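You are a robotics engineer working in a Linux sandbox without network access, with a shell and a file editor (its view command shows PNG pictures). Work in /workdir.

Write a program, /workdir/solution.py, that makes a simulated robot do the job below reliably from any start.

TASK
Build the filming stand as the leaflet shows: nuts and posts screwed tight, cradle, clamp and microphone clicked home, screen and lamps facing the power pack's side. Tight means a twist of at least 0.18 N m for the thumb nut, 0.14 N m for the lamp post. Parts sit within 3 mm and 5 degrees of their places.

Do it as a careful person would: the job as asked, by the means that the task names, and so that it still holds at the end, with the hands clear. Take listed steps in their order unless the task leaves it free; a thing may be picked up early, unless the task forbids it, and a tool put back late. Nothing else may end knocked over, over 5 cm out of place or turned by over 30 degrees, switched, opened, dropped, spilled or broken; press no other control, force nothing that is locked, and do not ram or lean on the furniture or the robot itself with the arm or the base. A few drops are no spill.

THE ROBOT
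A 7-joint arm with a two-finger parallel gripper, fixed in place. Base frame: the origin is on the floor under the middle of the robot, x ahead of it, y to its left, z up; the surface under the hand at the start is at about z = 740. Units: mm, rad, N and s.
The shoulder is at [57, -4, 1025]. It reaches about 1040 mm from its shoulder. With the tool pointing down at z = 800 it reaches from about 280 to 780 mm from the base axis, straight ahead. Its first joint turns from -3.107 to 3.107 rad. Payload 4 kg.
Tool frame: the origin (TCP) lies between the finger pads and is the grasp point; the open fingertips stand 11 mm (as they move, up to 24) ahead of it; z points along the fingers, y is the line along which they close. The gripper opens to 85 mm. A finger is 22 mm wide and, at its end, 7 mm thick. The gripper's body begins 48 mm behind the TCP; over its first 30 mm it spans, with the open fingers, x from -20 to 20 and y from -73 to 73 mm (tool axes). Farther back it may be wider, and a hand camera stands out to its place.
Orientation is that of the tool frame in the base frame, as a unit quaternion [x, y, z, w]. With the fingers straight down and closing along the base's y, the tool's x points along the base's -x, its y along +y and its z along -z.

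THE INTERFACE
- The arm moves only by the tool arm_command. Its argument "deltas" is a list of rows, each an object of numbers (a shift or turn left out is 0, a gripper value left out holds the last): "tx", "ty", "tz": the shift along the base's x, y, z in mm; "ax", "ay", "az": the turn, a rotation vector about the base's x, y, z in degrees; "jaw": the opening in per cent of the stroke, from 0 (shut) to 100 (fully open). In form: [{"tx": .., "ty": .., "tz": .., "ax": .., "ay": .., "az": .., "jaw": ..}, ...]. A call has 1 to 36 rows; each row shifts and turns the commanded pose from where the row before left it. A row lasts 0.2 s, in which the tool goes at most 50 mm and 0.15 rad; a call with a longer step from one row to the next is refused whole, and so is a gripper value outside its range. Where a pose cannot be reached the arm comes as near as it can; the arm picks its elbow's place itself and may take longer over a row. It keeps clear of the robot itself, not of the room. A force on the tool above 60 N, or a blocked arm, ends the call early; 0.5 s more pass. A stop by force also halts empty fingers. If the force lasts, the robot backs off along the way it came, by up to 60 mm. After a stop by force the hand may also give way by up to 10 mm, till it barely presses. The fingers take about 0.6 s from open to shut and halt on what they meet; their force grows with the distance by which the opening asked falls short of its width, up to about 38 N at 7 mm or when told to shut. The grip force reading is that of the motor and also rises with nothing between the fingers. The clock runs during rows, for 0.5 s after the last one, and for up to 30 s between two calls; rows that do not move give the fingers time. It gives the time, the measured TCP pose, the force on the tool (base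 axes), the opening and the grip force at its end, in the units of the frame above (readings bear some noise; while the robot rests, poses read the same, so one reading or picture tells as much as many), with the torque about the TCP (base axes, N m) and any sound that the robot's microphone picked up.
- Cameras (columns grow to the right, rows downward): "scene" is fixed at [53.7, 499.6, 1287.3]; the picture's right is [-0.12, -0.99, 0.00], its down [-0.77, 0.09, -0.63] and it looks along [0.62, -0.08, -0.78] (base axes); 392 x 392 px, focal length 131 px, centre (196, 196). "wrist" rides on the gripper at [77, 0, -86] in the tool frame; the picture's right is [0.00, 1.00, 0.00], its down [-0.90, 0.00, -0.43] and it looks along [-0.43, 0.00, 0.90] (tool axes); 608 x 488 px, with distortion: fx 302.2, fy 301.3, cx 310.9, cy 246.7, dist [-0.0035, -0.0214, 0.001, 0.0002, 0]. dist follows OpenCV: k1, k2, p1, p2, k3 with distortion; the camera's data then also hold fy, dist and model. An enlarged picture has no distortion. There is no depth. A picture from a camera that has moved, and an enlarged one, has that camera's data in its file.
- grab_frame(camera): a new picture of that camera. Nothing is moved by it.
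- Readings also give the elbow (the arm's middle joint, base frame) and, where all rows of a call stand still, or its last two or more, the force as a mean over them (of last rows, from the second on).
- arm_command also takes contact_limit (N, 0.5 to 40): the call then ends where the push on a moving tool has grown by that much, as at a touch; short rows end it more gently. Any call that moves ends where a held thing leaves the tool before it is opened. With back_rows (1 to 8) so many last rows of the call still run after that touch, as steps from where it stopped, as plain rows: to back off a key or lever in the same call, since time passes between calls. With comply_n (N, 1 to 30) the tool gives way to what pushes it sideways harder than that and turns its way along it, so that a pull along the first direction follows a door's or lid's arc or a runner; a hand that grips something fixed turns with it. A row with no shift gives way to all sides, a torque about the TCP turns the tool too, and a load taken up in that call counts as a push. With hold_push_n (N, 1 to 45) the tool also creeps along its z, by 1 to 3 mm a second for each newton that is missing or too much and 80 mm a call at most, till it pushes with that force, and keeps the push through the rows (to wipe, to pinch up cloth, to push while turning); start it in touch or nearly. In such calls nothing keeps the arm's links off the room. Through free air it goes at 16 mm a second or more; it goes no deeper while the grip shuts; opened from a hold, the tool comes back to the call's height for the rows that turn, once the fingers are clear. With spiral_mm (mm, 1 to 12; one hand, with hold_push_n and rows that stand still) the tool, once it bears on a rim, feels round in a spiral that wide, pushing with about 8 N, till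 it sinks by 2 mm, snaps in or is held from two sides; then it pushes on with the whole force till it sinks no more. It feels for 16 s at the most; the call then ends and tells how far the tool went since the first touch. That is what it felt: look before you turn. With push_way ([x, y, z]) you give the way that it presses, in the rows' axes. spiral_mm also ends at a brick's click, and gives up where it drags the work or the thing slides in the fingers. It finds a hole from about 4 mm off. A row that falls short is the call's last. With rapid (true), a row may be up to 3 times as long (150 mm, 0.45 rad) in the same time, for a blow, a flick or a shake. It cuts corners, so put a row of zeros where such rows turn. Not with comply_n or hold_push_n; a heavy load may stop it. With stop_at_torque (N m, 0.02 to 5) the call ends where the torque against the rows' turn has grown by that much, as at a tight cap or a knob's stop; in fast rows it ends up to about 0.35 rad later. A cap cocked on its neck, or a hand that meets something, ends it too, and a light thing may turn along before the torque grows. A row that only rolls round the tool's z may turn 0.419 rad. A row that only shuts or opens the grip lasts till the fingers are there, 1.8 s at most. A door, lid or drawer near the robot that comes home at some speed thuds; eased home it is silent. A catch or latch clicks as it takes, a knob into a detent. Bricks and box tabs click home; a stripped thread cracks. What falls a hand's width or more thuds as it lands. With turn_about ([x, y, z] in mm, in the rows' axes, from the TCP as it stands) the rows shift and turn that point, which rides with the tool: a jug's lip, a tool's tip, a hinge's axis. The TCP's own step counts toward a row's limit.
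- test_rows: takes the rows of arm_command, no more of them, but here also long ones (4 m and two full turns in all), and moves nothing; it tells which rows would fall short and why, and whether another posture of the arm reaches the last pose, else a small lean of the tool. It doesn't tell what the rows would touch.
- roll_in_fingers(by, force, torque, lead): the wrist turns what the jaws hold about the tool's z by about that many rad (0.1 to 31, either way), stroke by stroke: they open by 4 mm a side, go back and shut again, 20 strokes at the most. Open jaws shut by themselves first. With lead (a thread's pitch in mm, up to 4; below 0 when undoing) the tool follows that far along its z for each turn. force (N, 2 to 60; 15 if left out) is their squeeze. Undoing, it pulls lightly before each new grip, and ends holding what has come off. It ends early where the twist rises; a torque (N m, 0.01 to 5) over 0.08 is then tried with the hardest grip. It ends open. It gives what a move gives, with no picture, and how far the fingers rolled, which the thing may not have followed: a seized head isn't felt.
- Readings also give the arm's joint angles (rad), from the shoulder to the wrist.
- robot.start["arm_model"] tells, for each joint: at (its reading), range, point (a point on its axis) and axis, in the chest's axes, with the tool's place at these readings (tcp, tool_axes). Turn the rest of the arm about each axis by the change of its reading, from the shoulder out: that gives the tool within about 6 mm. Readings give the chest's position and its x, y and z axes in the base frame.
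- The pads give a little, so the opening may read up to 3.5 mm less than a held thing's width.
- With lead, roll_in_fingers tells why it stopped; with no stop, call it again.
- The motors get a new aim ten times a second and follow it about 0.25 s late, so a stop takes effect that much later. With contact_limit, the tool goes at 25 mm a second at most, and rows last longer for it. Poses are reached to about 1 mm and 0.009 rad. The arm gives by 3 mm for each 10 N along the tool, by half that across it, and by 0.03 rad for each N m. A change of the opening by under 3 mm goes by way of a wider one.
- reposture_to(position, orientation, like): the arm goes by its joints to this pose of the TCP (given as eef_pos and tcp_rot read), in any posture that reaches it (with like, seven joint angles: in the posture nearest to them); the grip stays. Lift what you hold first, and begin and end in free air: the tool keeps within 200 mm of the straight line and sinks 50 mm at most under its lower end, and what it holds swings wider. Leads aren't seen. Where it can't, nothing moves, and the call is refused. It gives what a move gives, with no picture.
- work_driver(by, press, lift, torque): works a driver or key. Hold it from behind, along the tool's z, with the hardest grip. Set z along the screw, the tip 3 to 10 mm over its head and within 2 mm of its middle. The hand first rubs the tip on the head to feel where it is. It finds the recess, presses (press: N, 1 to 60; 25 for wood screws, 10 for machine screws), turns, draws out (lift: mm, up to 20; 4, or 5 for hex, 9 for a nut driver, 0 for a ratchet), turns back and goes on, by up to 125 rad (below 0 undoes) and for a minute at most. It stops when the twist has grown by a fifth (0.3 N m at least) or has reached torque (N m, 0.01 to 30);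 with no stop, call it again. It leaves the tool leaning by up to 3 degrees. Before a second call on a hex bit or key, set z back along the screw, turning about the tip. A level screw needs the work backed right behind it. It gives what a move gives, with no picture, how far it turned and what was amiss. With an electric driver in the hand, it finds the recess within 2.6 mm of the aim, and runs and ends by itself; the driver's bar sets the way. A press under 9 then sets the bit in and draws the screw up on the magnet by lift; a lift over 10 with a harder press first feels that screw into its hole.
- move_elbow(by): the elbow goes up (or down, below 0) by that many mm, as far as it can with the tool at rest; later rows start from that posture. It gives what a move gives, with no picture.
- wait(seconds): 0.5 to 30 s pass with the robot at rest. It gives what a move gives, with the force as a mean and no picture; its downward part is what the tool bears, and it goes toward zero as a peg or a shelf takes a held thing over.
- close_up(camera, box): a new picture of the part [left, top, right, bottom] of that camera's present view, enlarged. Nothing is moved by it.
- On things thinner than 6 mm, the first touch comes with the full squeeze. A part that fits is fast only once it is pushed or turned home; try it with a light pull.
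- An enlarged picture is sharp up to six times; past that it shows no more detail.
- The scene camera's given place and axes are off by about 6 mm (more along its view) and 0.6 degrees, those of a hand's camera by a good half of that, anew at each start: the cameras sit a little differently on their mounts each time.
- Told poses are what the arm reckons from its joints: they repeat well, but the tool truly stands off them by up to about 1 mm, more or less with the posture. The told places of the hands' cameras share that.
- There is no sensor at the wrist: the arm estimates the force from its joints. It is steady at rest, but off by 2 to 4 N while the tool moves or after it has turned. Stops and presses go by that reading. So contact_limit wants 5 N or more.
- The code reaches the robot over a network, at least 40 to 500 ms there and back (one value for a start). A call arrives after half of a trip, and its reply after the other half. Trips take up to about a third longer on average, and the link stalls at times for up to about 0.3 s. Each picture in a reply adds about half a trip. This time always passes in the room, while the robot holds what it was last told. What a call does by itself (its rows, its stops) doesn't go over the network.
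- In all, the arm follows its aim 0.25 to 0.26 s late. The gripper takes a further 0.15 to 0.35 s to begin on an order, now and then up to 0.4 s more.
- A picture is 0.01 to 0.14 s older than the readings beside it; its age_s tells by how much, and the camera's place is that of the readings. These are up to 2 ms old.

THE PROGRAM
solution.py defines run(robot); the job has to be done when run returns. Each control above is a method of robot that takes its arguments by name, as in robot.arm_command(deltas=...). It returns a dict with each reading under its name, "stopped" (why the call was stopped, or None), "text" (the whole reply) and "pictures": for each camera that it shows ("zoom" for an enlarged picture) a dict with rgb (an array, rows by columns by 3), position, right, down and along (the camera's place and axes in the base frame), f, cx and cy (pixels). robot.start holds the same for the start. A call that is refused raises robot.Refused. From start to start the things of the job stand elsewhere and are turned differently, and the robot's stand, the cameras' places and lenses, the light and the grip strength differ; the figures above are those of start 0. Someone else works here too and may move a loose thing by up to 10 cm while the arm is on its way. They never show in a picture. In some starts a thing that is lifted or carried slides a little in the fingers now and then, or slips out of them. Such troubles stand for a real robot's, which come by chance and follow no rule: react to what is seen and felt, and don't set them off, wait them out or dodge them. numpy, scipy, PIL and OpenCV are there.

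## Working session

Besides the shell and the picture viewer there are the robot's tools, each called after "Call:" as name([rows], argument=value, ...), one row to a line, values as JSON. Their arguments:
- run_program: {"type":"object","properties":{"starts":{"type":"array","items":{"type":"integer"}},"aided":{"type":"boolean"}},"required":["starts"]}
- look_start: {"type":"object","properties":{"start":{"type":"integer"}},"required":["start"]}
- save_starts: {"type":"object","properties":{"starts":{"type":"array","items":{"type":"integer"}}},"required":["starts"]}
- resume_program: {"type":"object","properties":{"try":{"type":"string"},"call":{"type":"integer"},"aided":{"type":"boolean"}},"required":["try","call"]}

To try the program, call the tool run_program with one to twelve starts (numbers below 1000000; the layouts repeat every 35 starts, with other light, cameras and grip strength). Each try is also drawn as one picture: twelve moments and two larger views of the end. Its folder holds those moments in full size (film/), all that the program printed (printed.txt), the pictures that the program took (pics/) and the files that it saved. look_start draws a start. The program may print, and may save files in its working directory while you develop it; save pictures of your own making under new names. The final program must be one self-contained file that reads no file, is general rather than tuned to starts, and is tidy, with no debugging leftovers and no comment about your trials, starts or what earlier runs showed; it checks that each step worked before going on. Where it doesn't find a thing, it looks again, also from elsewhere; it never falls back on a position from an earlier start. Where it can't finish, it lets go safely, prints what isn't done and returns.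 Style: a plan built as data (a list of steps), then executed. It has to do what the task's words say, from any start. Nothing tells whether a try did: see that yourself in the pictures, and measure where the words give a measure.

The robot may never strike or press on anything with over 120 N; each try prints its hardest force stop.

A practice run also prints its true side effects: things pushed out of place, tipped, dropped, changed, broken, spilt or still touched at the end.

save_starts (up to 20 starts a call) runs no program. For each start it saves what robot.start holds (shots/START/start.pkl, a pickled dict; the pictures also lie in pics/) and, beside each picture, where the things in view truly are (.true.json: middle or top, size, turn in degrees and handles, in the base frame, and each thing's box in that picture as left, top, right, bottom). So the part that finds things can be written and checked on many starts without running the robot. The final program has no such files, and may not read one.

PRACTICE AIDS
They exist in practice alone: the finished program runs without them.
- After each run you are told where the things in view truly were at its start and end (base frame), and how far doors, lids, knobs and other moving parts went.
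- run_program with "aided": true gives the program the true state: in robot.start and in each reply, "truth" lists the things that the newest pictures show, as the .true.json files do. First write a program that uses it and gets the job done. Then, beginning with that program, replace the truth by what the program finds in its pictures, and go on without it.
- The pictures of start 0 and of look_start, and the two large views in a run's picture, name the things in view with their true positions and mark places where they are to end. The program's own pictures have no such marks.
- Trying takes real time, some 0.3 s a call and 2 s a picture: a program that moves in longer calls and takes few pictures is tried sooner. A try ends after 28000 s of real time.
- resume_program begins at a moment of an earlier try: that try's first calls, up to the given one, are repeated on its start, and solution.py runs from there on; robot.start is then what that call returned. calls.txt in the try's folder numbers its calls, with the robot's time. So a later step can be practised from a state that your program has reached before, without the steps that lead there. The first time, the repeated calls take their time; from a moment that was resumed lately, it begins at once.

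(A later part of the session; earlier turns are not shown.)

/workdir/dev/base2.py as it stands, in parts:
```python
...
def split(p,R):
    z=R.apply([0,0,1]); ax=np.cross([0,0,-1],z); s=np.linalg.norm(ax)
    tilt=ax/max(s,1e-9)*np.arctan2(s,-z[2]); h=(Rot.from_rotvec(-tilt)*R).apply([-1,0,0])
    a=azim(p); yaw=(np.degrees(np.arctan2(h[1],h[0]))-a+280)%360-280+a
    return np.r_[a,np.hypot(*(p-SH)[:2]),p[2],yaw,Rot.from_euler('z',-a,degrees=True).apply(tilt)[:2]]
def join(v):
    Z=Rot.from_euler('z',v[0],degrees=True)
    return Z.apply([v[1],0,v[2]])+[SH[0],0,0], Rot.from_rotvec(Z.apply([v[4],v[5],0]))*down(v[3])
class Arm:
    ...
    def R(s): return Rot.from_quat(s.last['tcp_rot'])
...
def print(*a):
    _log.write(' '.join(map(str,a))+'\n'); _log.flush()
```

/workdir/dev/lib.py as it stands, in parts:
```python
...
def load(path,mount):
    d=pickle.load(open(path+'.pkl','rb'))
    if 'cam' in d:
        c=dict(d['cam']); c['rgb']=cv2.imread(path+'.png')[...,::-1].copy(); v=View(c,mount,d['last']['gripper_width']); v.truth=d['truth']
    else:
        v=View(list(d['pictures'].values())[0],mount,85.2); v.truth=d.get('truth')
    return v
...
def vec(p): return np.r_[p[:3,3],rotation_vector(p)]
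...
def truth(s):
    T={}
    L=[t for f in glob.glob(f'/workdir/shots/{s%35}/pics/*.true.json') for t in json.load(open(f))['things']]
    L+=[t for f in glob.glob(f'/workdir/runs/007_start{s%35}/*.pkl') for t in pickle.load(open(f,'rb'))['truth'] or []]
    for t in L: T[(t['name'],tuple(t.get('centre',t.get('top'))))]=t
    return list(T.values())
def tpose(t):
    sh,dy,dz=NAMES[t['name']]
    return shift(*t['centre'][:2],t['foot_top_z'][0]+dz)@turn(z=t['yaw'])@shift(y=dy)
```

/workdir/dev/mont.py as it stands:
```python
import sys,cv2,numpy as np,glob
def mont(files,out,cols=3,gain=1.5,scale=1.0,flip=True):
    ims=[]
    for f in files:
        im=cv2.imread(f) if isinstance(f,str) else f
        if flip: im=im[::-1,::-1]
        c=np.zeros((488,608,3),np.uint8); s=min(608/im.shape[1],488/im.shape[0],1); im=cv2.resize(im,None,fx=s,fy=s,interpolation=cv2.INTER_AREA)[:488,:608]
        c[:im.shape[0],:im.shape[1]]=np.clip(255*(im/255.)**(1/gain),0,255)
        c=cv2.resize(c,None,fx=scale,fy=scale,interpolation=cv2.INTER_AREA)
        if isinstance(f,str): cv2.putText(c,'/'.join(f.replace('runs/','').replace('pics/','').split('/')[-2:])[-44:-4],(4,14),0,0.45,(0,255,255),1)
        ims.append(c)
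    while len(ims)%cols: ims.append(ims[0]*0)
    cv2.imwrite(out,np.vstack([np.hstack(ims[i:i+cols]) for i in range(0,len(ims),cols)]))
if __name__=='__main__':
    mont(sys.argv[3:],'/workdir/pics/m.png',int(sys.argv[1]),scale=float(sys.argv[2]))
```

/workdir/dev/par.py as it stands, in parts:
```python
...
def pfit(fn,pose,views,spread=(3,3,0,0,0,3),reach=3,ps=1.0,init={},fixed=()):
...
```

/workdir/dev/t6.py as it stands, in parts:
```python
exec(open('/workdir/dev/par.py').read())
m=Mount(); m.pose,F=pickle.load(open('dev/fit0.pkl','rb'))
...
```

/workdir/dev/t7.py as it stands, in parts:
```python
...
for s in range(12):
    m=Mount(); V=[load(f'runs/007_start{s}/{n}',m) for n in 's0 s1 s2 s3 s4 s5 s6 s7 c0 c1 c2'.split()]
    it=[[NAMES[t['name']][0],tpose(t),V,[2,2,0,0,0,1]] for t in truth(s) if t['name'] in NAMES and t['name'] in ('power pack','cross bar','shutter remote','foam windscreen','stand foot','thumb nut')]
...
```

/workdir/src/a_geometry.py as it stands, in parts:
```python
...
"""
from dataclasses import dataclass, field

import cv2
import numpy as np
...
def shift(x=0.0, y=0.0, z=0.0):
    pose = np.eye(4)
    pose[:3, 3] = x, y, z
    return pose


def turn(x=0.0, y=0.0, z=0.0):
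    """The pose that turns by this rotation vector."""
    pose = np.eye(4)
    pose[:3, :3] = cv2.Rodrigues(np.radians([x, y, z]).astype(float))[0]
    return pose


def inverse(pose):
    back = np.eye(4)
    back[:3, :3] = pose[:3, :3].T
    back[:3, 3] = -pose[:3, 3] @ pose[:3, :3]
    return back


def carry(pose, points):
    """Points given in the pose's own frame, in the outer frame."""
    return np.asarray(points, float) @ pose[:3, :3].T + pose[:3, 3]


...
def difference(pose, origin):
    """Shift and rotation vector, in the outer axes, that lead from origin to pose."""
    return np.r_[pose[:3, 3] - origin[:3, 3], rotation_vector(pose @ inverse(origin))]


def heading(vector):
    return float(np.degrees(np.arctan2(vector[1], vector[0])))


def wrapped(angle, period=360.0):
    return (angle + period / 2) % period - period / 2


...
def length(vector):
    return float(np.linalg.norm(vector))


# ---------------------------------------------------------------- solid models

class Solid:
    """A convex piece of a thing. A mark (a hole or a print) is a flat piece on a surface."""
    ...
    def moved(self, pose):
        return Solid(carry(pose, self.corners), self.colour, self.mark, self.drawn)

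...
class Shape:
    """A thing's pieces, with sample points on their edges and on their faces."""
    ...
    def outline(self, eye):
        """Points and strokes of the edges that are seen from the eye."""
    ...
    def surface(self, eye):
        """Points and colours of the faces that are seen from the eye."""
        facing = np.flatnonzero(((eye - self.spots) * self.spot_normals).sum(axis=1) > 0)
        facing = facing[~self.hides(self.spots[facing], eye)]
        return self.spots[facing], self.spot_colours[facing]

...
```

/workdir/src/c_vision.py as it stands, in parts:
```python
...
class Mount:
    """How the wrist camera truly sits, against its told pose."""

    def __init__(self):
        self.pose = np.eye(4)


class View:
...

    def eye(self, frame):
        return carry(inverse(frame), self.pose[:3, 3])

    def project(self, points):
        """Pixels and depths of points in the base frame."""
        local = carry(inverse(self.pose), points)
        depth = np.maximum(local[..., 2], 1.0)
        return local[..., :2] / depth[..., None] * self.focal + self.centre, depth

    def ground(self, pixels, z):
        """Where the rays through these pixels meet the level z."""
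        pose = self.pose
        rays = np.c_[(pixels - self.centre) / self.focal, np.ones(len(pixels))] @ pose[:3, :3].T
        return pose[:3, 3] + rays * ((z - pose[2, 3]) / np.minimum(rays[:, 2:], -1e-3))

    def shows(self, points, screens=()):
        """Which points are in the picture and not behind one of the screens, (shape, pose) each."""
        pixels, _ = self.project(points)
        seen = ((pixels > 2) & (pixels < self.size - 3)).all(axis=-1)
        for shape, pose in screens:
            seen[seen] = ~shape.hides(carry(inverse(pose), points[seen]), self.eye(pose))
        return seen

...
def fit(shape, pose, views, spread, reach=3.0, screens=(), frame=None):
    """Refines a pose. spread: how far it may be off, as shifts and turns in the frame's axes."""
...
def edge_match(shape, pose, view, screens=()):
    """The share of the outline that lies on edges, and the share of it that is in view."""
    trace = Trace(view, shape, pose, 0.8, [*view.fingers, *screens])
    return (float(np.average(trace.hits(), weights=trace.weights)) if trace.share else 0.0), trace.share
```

```bash
cd /workdir && python3 - <<'E'
s=open('src/c_vision.py').read()
s=s.replace('''    """How the wrist camera truly sits, against its told pose."""

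    def __init__(self):
        self.pose = np.eye(4)
''','''    """How the wrist camera truly sits, against its told pose, and in what colour it sees the table."""

    def __init__(self):
        self.pose = np.eye(4)
        self.greys = []

    def note_table(self, rgb):
        pixels = cv2.GaussianBlur(rgb.astype(np.float32), (0, 0), 1.5)[::4, ::4].reshape(-1, 3)
        pixels = pixels[np.ptp(pixels, axis=1) < 0.3 * pixels.max(axis=1)]
        value = pixels.mean(axis=1)
        self.greys.append(np.median(pixels[value > 0.6 * np.percentile(value, 90)], axis=0))
''')
s=s.replace('''    def eye(self, frame):''','''    @cached_property
    def colours(self):
        """For each colour's name, where the picture shows it."""
        plain = cv2.GaussianBlur(self.rgb.astype(np.float32), (0, 0), 1.2) / np.median(self.mount.greys, axis=0)
        hue, richness, value = cv2.split(cv2.cvtColor(plain.astype(np.float32), cv2.COLOR_RGB2HSV))

        def tint(low, high, least):
            return ((hue - low) % 360 < high - low) & (richness > least) & (value > 0.2)

        masks = {"red": tint(-20, 18, 0.3), "wood": tint(16, 40, 0.17), "yellow": tint(36, 66, 0.15) | (value > 1.5),
                 "teal": tint(160, 200, 0.12), "blue": tint(205, 245, 0.2), "white": (richness < 0.13) & (value > 1.15),
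                 "grey": (richness < 0.3) & (value > 0.28), "dark": value < 0.72, "any": value >= 0}
        return {name: mask.astype(np.uint8) for name, mask in masks.items()}

    @cached_property
    def ridges(self):
        """How clear an edge there is at each pixel (0 to 255), for each of eight directions."""
        dx, dy = (cv2.Sobel(self.tone, cv2.CV_32F, *order) / 8 for order in ((1, 0), (0, 1)))
        lean = [cv2.GaussianBlur(part.mean(axis=2), (0, 0), 1.0) for part in (dy * dy - dx * dx, -2 * dx * dy)]
        power, direction = np.hypot(*lean), np.degrees(np.arctan2(lean[1], lean[0])) / 2
        clear = 255 * power / (power + (0.012 + 1.5 * self.grain) ** 2)
        return [(clear * (np.abs(wrapped(direction - 22.5 * i, 180)) < 20)).astype(np.uint8) for i in range(8)]

    def eye(self, frame):''')
s+='''

def likeness(shape, pose, views, screens=()):
    """How well the views show the shape in this pose, from 0 to 1, by its edges and its colours."""
    scores, weights = [0.0], [0.03]
    for view in views:
        edges, share = edge_match(shape, pose, view, screens)
        spots, colours = shape.surface(view.eye(pose))
        spots = carry(pose, spots)
        seen = view.shows(spots, [*view.fingers, *screens])
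        if share and seen.any():
            columns, rows = view.project(spots[seen])[0].round().astype(int).T
            names, counts = np.unique(colours[seen], return_counts=True)
            agreed = [view.colours[name][rows, columns][colours[seen] == name].mean() for name in names]
            scores.append(edges * np.average(agreed, weights=np.sqrt(counts)))
            weights.append(share ** 2)
    return float(np.average(scores, weights=weights))


def candidates(shape, stance, period, view, middle, radius, count):
    """Rough poses, within radius of middle, in which the view may show the shape.

    stance gives its tilt and height; after a turn by period about the vertical it looks the same.
    """
    step = max(3.0, shape.radius / 14)
    ticks = np.arange(-radius, radius + step, step)
    places = np.stack(np.meshgrid(ticks, ticks, [0.0]), axis=-1).reshape(-1, 3)
    places = places[np.linalg.norm(places, axis=1) < radius + step] + [middle[0], middle[1], 0]
    places = places[view.shows(places + carry(stance, shape.middle))]
    if not len(places):
        return []
    size = int(0.5 * step * view.focal / np.median(view.project(places + stance[:3, 3])[1])) * 2 + 1
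    brush = cv2.getStructuringElement(cv2.MORPH_ELLIPSE, (size, size))
    ridges = np.array([cv2.blur(cv2.dilate(ridge, brush), (size, size)) for ridge in view.ridges])
    colours = {name: cv2.dilate(view.colours[name], brush) for name in set(shape.spot_colours)}

    def look_up(image, points, unseen, *layers):
        pixels = view.project(points)[0].round().astype(int)
        kept = np.clip(pixels, 0, view.size - 1)
        return np.where((kept == pixels).all(axis=-1), image[(*layers, kept[..., 1], kept[..., 0])], unseen)

    found = []
    for yaw in np.linspace(0, period, int(np.radians(period) * shape.radius / (1.6 * step)) + 1, endpoint=False):
        pose = turn(z=yaw) @ stance
        spots, names = shape.surface(carry(inverse(pose), [0, 0, 5000]))
        left, agreed = places, np.ones(len(places))
        for name in sorted(set(names), key=lambda n: colours[n].mean()):
            some = carry(pose, thinned(spots[names == name], 14))
            hopeful = look_up(colours[name], left[:, None] + thinned(some, 3), 0.7).mean(axis=1) > 0.4
            left, agreed = left[hopeful], agreed[hopeful]
            agreed = agreed * look_up(colours[name], left[:, None] + some, 0.7).mean(axis=1)
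            left, agreed = left[agreed > 0.6], agreed[agreed > 0.6]
        tiles = (left[:, :2] // (25 * step)) @ [1000, 1]
        for tile in np.unique(tiles):
            here = left[tiles == tile]
            typical = shift(*here.mean(axis=0)) @ pose
            points, strokes = (thinned(a, 70) for a in shape.outline(view.eye(typical)))
            along = view.project(carry(typical, points + strokes))[0] - view.project(carry(typical, points))[0]
            layers = np.round(np.arctan2(along[:, 1], along[:, 0]) * 8 / np.pi).astype(int) % 8
            edges = look_up(ridges, here[:, None] + carry(pose, points), 70, layers)
            scores = np.average(edges, axis=1, weights=np.linalg.norm(along, axis=1)) * agreed[tiles == tile]
            found.append((scores.max(), shift(*here[scores.argmax()]) @ pose))
    best = []
    for _, pose in sorted(found, key=lambda item: -item[0])[:60]:
        if all(length(pose[:3, 3] - other[:3, 3]) > 4 * step or length(difference(pose, other)[3:]) > 40 for other in best):
            best.append(pose)
    return best[:count]


def settle(shape, pose, views, reach, screens=(), rise=0.0):
    """Refines the pose of a thing that stands on a level surface."""
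    spin = np.degrees(reach / shape.radius)
    return fit(shape, pose, views, (reach, reach, rise, 0, 0, spin), reach, screens, shift(*pose[:3, 3]))
'''
open('src/c_vision.py','w').write(s)
s=open('src/a_geometry.py').read()
s=s.replace("from dataclasses import dataclass, field\n","from dataclasses import dataclass, field\nfrom functools import cached_property\n")
s=s.replace('''

# ---------------------------------------------------------------- solid models''','''

def thinned(rows, count):
    """At most count of the rows, evenly spread."""
    return rows if len(rows) <= count else rows[((np.arange(count) + 0.5) * len(rows) / count).astype(int)]


# ---------------------------------------------------------------- solid models''')
open('src/a_geometry.py','w').write(s)
E
cat > dev/t9.py <<'E'
exec(open('/workdir/dev/lib.py').read())
M=pickle.load(open('dev/mounts.pkl','rb'))
def comb(a,*L): return Shape(a.solids+[s.moved(p) for b,p in L for s in b.solids],2.5)
K={'stand foot':(FOOT,0,360),'shutter remote':(REMOTE,0,0),'power pack':(PACK,0,180),'spacer tube':(SPACER,0,0),'cross bar':(BAR,11,180),'thumb nut':(NUT,0,0),'lamp post':(POST,0,0),'phone cradle':(comb(CRADLE_BLOCK,(CRADLE,shift(z=12))),0,180),'video lamp':(LAMP,0,360),'filming phone':(comb(PHONE_BLOCK,(PHONE,shift(z=6))),0,180),'warm filter':(comb(FILTER_BLOCK,(FILTER,shift(42,0,6)),(FILTER,shift(-42,0,6))),0,180),'top clamp':(CLAMP,8,180),'microphone':(comb(PUCK,(MICROPHONE,shift(z=14))),0,0),'foam windscreen':(WINDSCREEN,0,0)}
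for s in map(int,sys.argv[1:]):
    m=Mount(); m.pose=M[s]; V=[load(f'runs/007_start{s}/s{n}',m) for n in range(8)]
    for v in V: m.note_table(v.rgb)
    T=truth(s); line=[]
    for n,(sh,z,per) in K.items():
        t0=time.time()
        C=[(v,p) for v in V for p in candidates(sh,shift(z=740+z),per,v,v.pose[:3,3],400,3)]
        t1=time.time(); R=[]
        for v,p in C:
            p=settle(sh,p,[v],max(3,sh.radius/14))
            if likeness(sh,p,[v])<0.25 or any(length(difference(p,q)*[1,1,1,0,0,per==360])<2 for _,q in R): continue
            W=[w for w in V if w.shows(carry(p,sh.middle[None]))[0]]
            p=settle(sh,p,W,2); R.append((likeness(sh,p,W),p))
        tp=[tpose(t)[:2,3] for t in T if t['name']==n]
        if n=='warm filter' and tp: tp=[np.mean(tp,0)]
        good=[max([0]+[sc for sc,p in R if length(p[:2,3]-q)<5]) for q in tp]
        bad=sorted([round(sc,2) for sc,p in R if all(length(p[:2,3]-q)>=5 for q in tp)])[::-1][:1]
        line.append(f'{n.split()[-1]} {np.round(good,2)}{bad}'+(f' ({t1-t0:.0f}+{time.time()-t1:.0f}s)' if s==0 else ''))
    print(s,'; '.join(line),flush=True)
E
export OMP_NUM_THREADS=1 OPENBLAS_NUM_THREADS=1; time (python3 dev/t9.py 0 1 2 3 4 5 > /tmp/a & python3 dev/t9.py 6 7 8 9 10 11 >/tmp/b; wait); cat /tmp/a /tmp/b
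```

```text
0 foot [][0.77] (20+3s); remote [0.76][] (0+1s); pack [0.74][0.16] (4+1s); tube [0.69 0.73][0.47] (1+1s); bar [0.81][0.42] (2+1s); nut [0.71 0.78][0.41] (0+0s); post [0.79 0.7 ][0.43] (1+1s); cradle [0.65][0.35] (3+3s); lamp [0.6  0.72][0.38] (18+1s); phone [0.75][0.48] (2+1s); filter [0.64][0.42] (4+1s); clamp [0.7][0.33] (4+1s); microphone [0.74][] (0+0s); windscreen [0.59][] (0+0s)
1 foot [][0.78]; remote [0.82][]; pack [0.82][0.29]; tube [0.77 0.77][0.42]; bar [0.79][0.54]; nut [0.77 0.73][0.42]; post [0.82 0.82][0.35]; cradle [0.45][]; lamp [0.66 0.62][0.36]; phone [0.83][0.45]; filter [0.77][0.31]; clamp [0.7][0.3]; microphone [][0.82]; windscreen [0.68][]
2 foot [0.76][0.27]; remote [0.79][]; pack [0.82][0.41]; tube [0.79 0.76][0.28]; bar [0.74][0.39]; nut [0.6  0.66][0.43]; post [0.84 0.85][0.4]; cradle [0.71][0.37]; lamp [0.63 0.64][0.39]; phone [0.84][0.45]; filter [0.77][0.27]; clamp [0.56][0.35]; microphone [][0.79]; windscreen [0.61][]
3 foot [][0.77]; remote [0][]; pack [0.76][]; tube [0.74 0.73][0.36]; bar [0.73][0.56]; nut [0.77 0.7 ][0.5]; post [0.85 0.82][0.35]; cradle [0.71][0.31]; lamp [0.64 0.63][0.36]; phone [0.81][0.44]; filter [0.75][0.35]; clamp [0.57][0.43]; microphone [0.79][]; windscreen [0.67][]
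4 foot [][0.74]; remote [0.78][0.19]; pack [0.89][0.53]; tube [0.82 0.73][0.58]; bar [0.67][0.34]; nut [0.78 0.82][0.44]; post [0.81 0.87][0.51]; cradle [0.74][]; lamp [0.66 0.67][0.38]; phone [0.84][0.67]; filter [0.79][0.27]; clamp [0.62][0.47]; microphone [0.82][]; windscreen [0.64][]
5 foot [][0.72]; remote [0.75][0.27]; pack [0.86][0.38]; tube [0.68 0.67][0.39]; bar [0.82][0.51]; nut [0.81 0.62][0.43]; post [0.82 0.81][0.26]; cradle [0.65][0.52]; lamp [0.64 0.65][0.47]; phone [0.79][0.43]; filter [0.78][0.32]; clamp [0.7][0.38]; microphone [0.64][]; windscreen [0.5][]
6 foot [0.74][0.3]; remote [0.69][0.29]; pack [0.87][0.28]; tube [0.74 0.64][0.36]; bar [0.86][0.58]; nut [0.8  0.76][0.49]; post [0.82 0.78][0.31]; cradle [0.74][0.53]; lamp [0.66 0.66][0.3]; phone [0.79][0.48]; filter [0.72][0.4]; clamp [0.72][0.46]; microphone [0.79][]; windscreen [0.63][]
7 foot [][0.71]; remote [0.62][0.17]; pack [0.84][0.44]; tube [0.66 0.69][0.44]; bar [0.8][0.58]; nut [0.66 0.77][0.45]; post [0.8  0.79][0.37]; cradle [0.67][]; lamp [0.7  0.63][0.4]; phone [0.74][0.41]; filter [0.65][0.38]; clamp [0.7][0.33]; microphone [][0.77]; windscreen [0.63][]
8 foot [][0.75]; remote [0.72][]; pack [0.8][0.56]; tube [0.74 0.69][0.39]; bar [0.76][0.6]; nut [0.73 0.7 ][0.46]; post [0.8  0.74][0.34]; cradle [0.29][0.29]; lamp [0.65 0.71][0.37]; phone [0.83][0.45]; filter [0.79][0.26]; clamp [][0.59]; microphone [][0.79]; windscreen [0.67][]
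9 foot [0.73][]; remote [0.79][]; pack [0.79][0.43]; tube [0.55 0.69][0.47]; bar [0.76][0.6]; nut [0.67 0.76][0.4]; post [0.77 0.76][0.37]; cradle [0.68][0.54]; lamp [0.  0.6][0.51]; phone [0.77][0.45]; filter [0.73][0.34]; clamp [0.68][0.38]; microphone [0.77][]; windscreen [0.6][]
10 foot [][0.75]; remote [0][]; pack [0.72][0.25]; tube [0.79 0.67][0.44]; bar [0.8][0.34]; nut [0.68 0.74][0.56]; post [0.86 0.85][0.32]; cradle [0.7][0.57]; lamp [0.67 0.66][0.5]; phone [0.8][0.49]; filter [0.76][0.38]; clamp [0.61][0.42]; microphone [0.79][]; windscreen [0.62][]
11 foot [0.81][]; remote [0.78][]; pack [0.83][]; tube [0.67 0.78][0.51]; bar [0.82][0.52]; nut [0.67 0.67][0.4]; post [0.78 0.77][0.39]; cradle [0.66][]; lamp [0.65 0.63][0.48]; phone [0.68][0.4]; filter [0.77][0.38]; clamp [0.6][0.4]; microphone [0.81][]; windscreen [0.64][]
real	7m52.019s
user	15m24.059s
sys	0m0.754s
```

```bash
cd /workdir && cat > dev/t10.py <<'E'
exec(open('/workdir/dev/lib.py').read())
M=pickle.load(open('dev/mounts.pkl','rb'))
for s,n in ((3,'remote'),(10,'remote'),(9,'video'),(2,'leaf'),(2,'rest'),(2,'cross'),(9,'rest'),(9,'cross')):
    for t in truth(s):
        if n in t['name']: c=np.array(t['centre']); print(s,t['name'],c,t['size'],t['yaw'],round(length(c[:2]-[60,0])),round(heading(c-[60,0,0])))
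ims=[];FP={}
for s in range(12):
    m=Mount(); m.pose=M[s]; V=[load(f'runs/007_start{s}/{n}',m) for n in 's0 s1 s2 s3 s4 s5 s6 s7 c0'.split()]
    for v in V[:8]: m.note_table(v.rgb)
    c=V[-1]; g=c.ground(np.array([[304,244.]]),752)[0]
    fp=max([settle(FOOT,p,[c],10) for p in candidates(FOOT,shift(z=740),360,c,g,70,3)],key=lambda p:likeness(FOOT,p,[c])); FP[s]=fp
    if s not in (1,2,3,8,9,10): continue
    X,Y=np.meshgrid(np.arange(-600,600,1.3),np.arange(450,-330,-1.3)); P=carry(fp,np.stack([X,Y,0*X],-1))
    out=np.zeros(X.shape+(3,),np.uint8); bd=np.full(X.shape,1e9)
    for v in V[:8]:
        px,_=v.project(P); d=np.linalg.norm(P-v.pose[:3,3],axis=-1); ok=((px>0)&(px<v.size-1)).all(-1)&(d<bd)
        out[ok]=cv2.remap(v.rgb[...,::-1],px.astype(np.float32),None,1)[ok]; bd[ok]=d[ok]
    for x in range(-600,600,100):
        for y in range(-300,450,100): cv2.drawMarker(out,(int((x+600)/1.3),int((450-y)/1.3)),(255,255,0),0,5)
    cv2.putText(out,str(s),(5,20),0,.7,(0,255,255),2); ims.append(out)
tile(ims,2); pickle.dump(FP,open('dev/feet.pkl','wb'))
for s in FP: print(s,vec(FP[s])[[0,1,5]],[vec(inverse(FP[s])@tpose(t))[[0,1,5]].round() for t in truth(s) if t['name']=='cross bar'])
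E
python3 dev/t10.py
```

```text
3 shutter remote [720. 401. 747.] [30.0, 30.0, 15.0] -131.0 772 31
10 shutter remote [779. 337. 747.] [30.0, 30.0, 15.0] -7.0 794 25
9 video lamp [698. 205. 764.] [56.0, 34.0, 48.0] -175.0 670 18
9 video lamp [841. 150. 764.] [56.0, 34.0, 48.0] 149.0 795 11
2 leaflet [638. 650. 873.] [420.0, 193.0, 265.0] -43.0 870 48
2 bar rest [502. 478. 745.] [50.0, 200.0, 11.0] 46.0 651 47
2 cross bar [502. 478. 759.] [326.0, 30.0, 17.0] -44.0 651 47
9 bar rest [550. 431. 745.] [50.0, 200.0, 11.0] 47.0 653 41
9 cross bar [550. 431. 759.] [326.0, 30.0, 17.0] -43.0 653 41
0 [412.63 325.93 -44.96] [array([  2., 156.,   4.])]
1 [482.17 396.45 -44.99] [array([ 24., 143.,   3.])]
2 [410.77 397.39 -45.07] [array([  7., 122.,   1.])]
3 [340.86 468.21 -44.99] [array([ 29., 155.,   4.])]
4 [447.28 364.09 -45.13] [array([  2., 148.,   8.])]
5 [373.85 362.83 -45.16] [array([  2., 131.,   0.])]
6 [473.76  -7.95 -89.91] [array([ 17., 146.,   4.])]
7 [412.34 326.58 -45.05] [array([ -1., 129.,   0.])]
8 [482.51 328.74 -45.01] [array([ -1., 166.,  -2.])]
9 [447.79 363.36 -45.  ] [array([ 24., 120.,   2.])]
10 [375.53 363.59 -44.98] [array([ 16., 172.,  -0.])]
11 [521.5   39.1  -89.95] [array([ -2., 118.,  -1.])]
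```

View /workdir/pics/m.png

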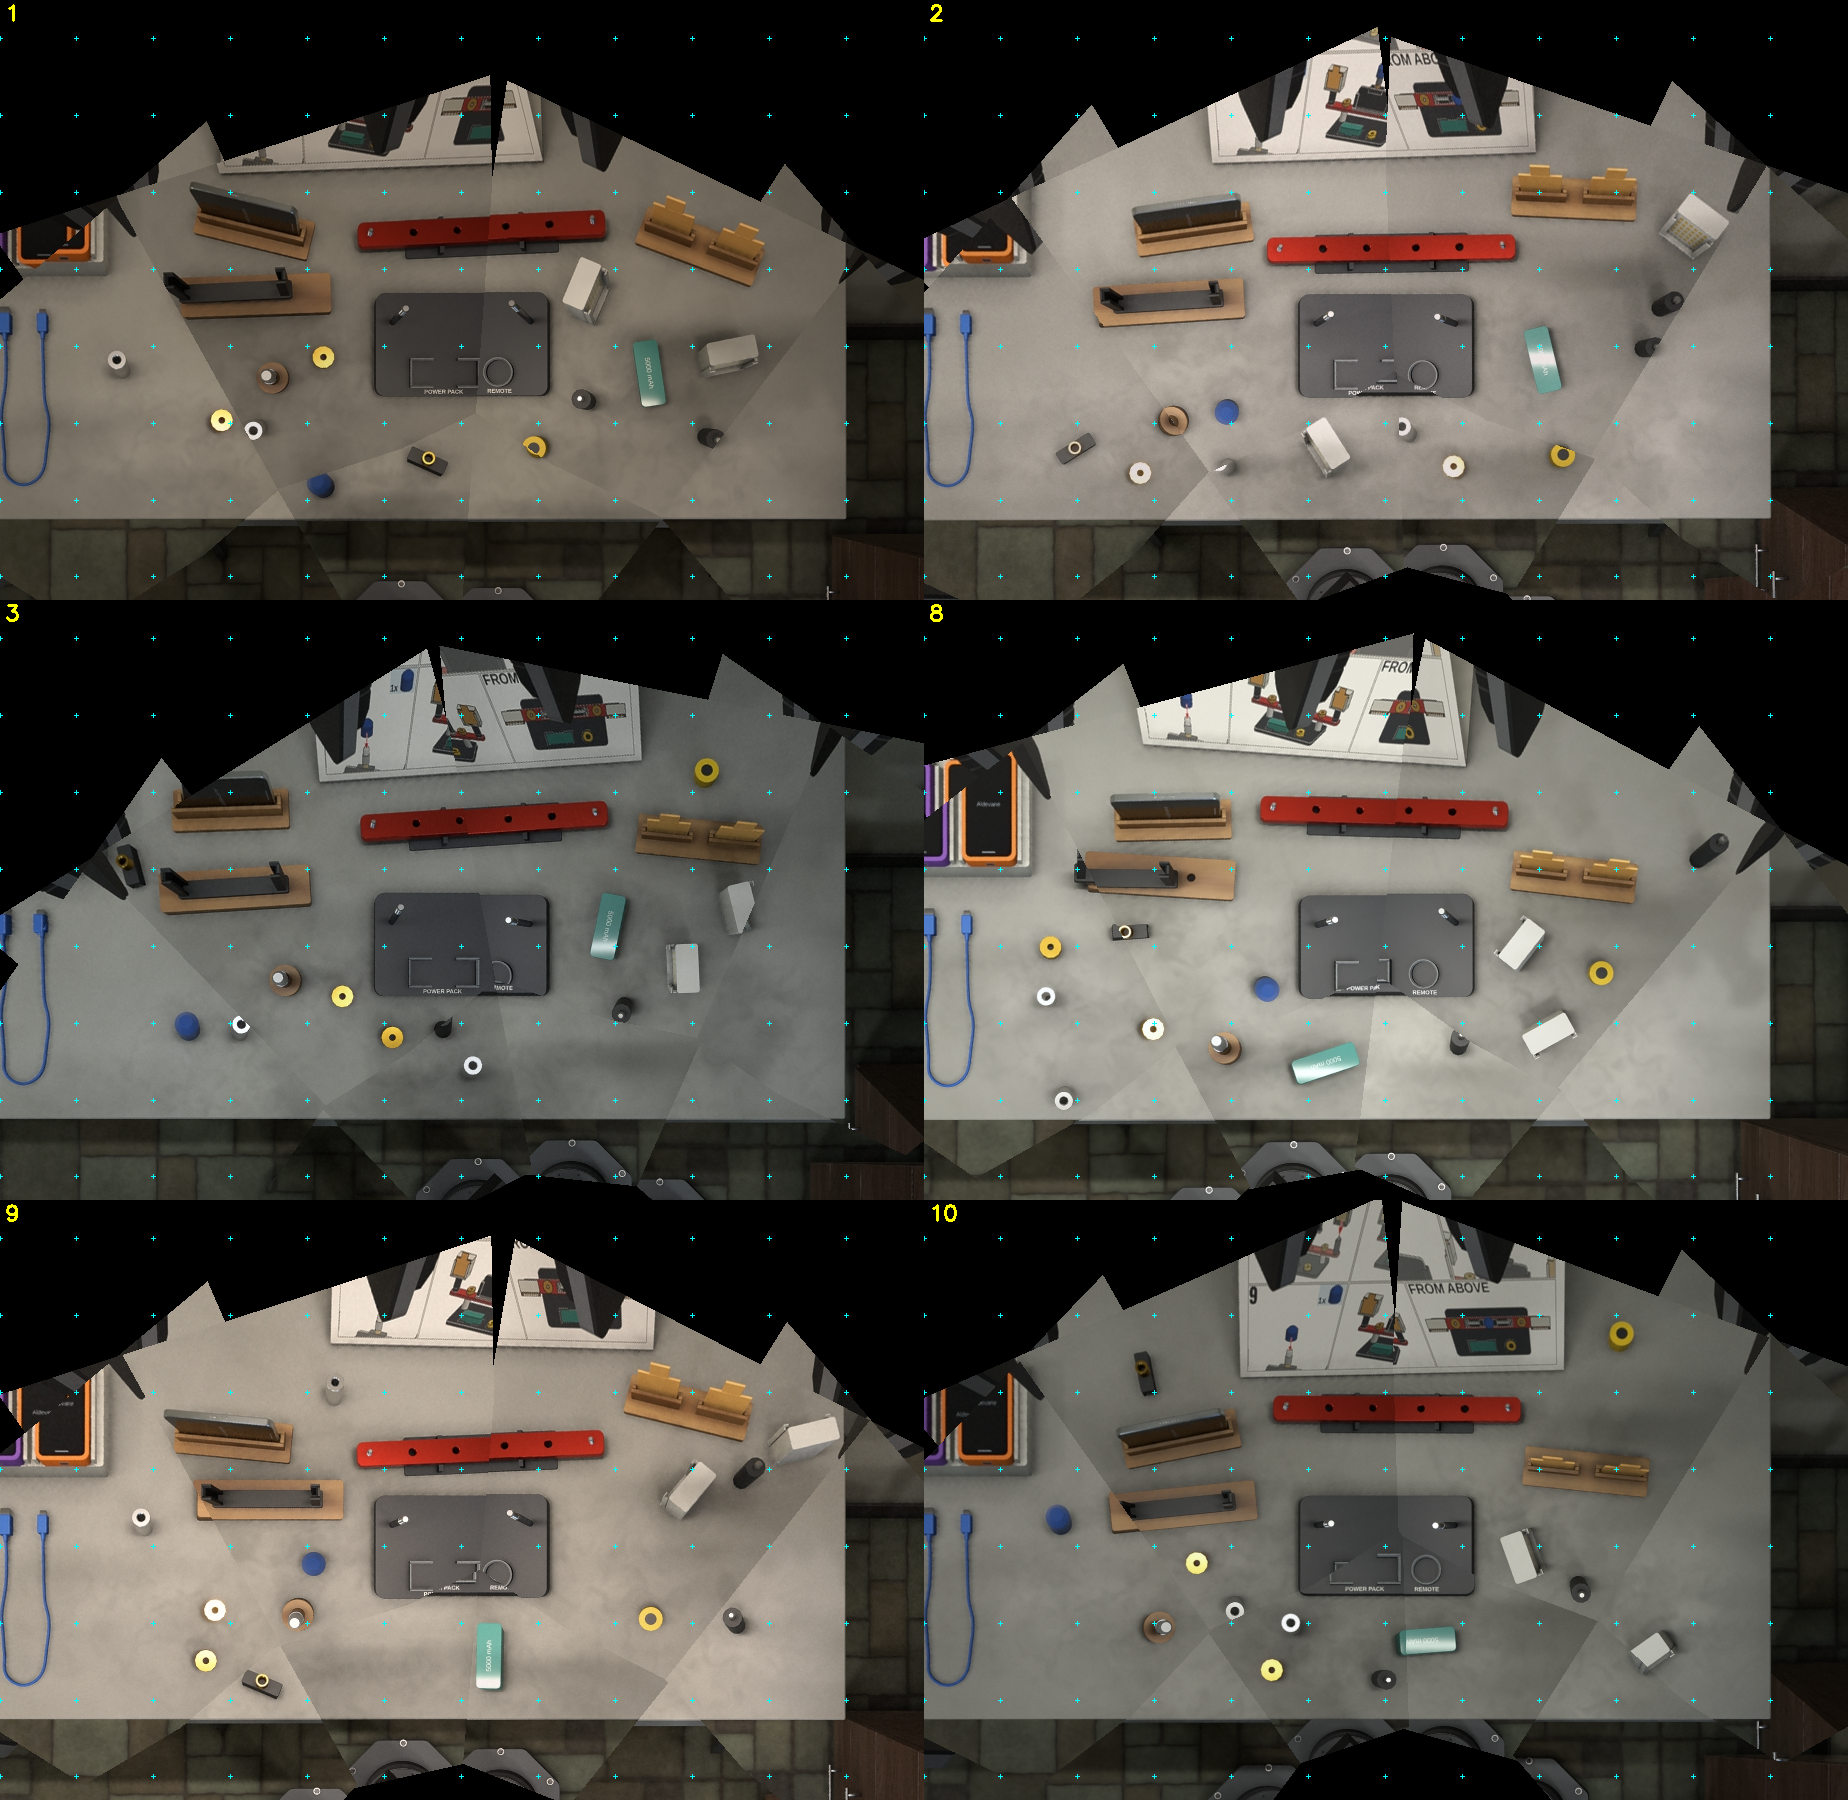

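```bash
cd /workdir && cat > dev/t11.py <<'E'
exec(open('/workdir/dev/par.py').read())
M=pickle.load(open('dev/mounts.pkl','rb')); FP=pickle.load(open('dev/feet.pkl','rb'))
m=Mount(); m.pose=M[2]; V=[load(f'runs/007_start2/{n}',m) for n in 's5 s6 f0'.split()]
def leaf(W=420,L=310,a=57,t=4): return Shape([box((-W/2,W/2),(0,L),(0,t),'any').moved(turn(x=a))],6)
for a,L in ((54,325),(57,315),(60,304),(65,290)):
    sh,p,P=pfit(leaf,shift(638,650,740)@turn(z=-43)@shift(y=-93),V,reach=8,ps=3,init=dict(a=a,L=L))
    print(vec(p),P,[round(edge_match(sh,p,v)[0],2) for v in V])
E
python3 dev/t11.py
```

```text
[574.73 582.84 740.     0.     0.   -43.18] {'W': 421.46, 'L': 325.0, 'a': 53.83, 't': 3.73} [0.99, 0.98, 0.0]
[574.87 582.9  740.     0.     0.   -43.19] {'W': 421.44, 'L': 315.0, 'a': 56.69, 't': 3.54} [1.0, 0.98, 0.0]
[575.03 582.98 740.     0.     0.   -43.19] {'W': 421.43, 'L': 304.0, 'a': 59.52, 't': 3.47} [1.0, 0.97, 0.0]
[575.23 583.06 740.     0.     0.   -43.19] {'W': 421.36, 'L': 290.0, 'a': 64.34, 't': 3.26} [1.0, 0.97, 0.0]
```

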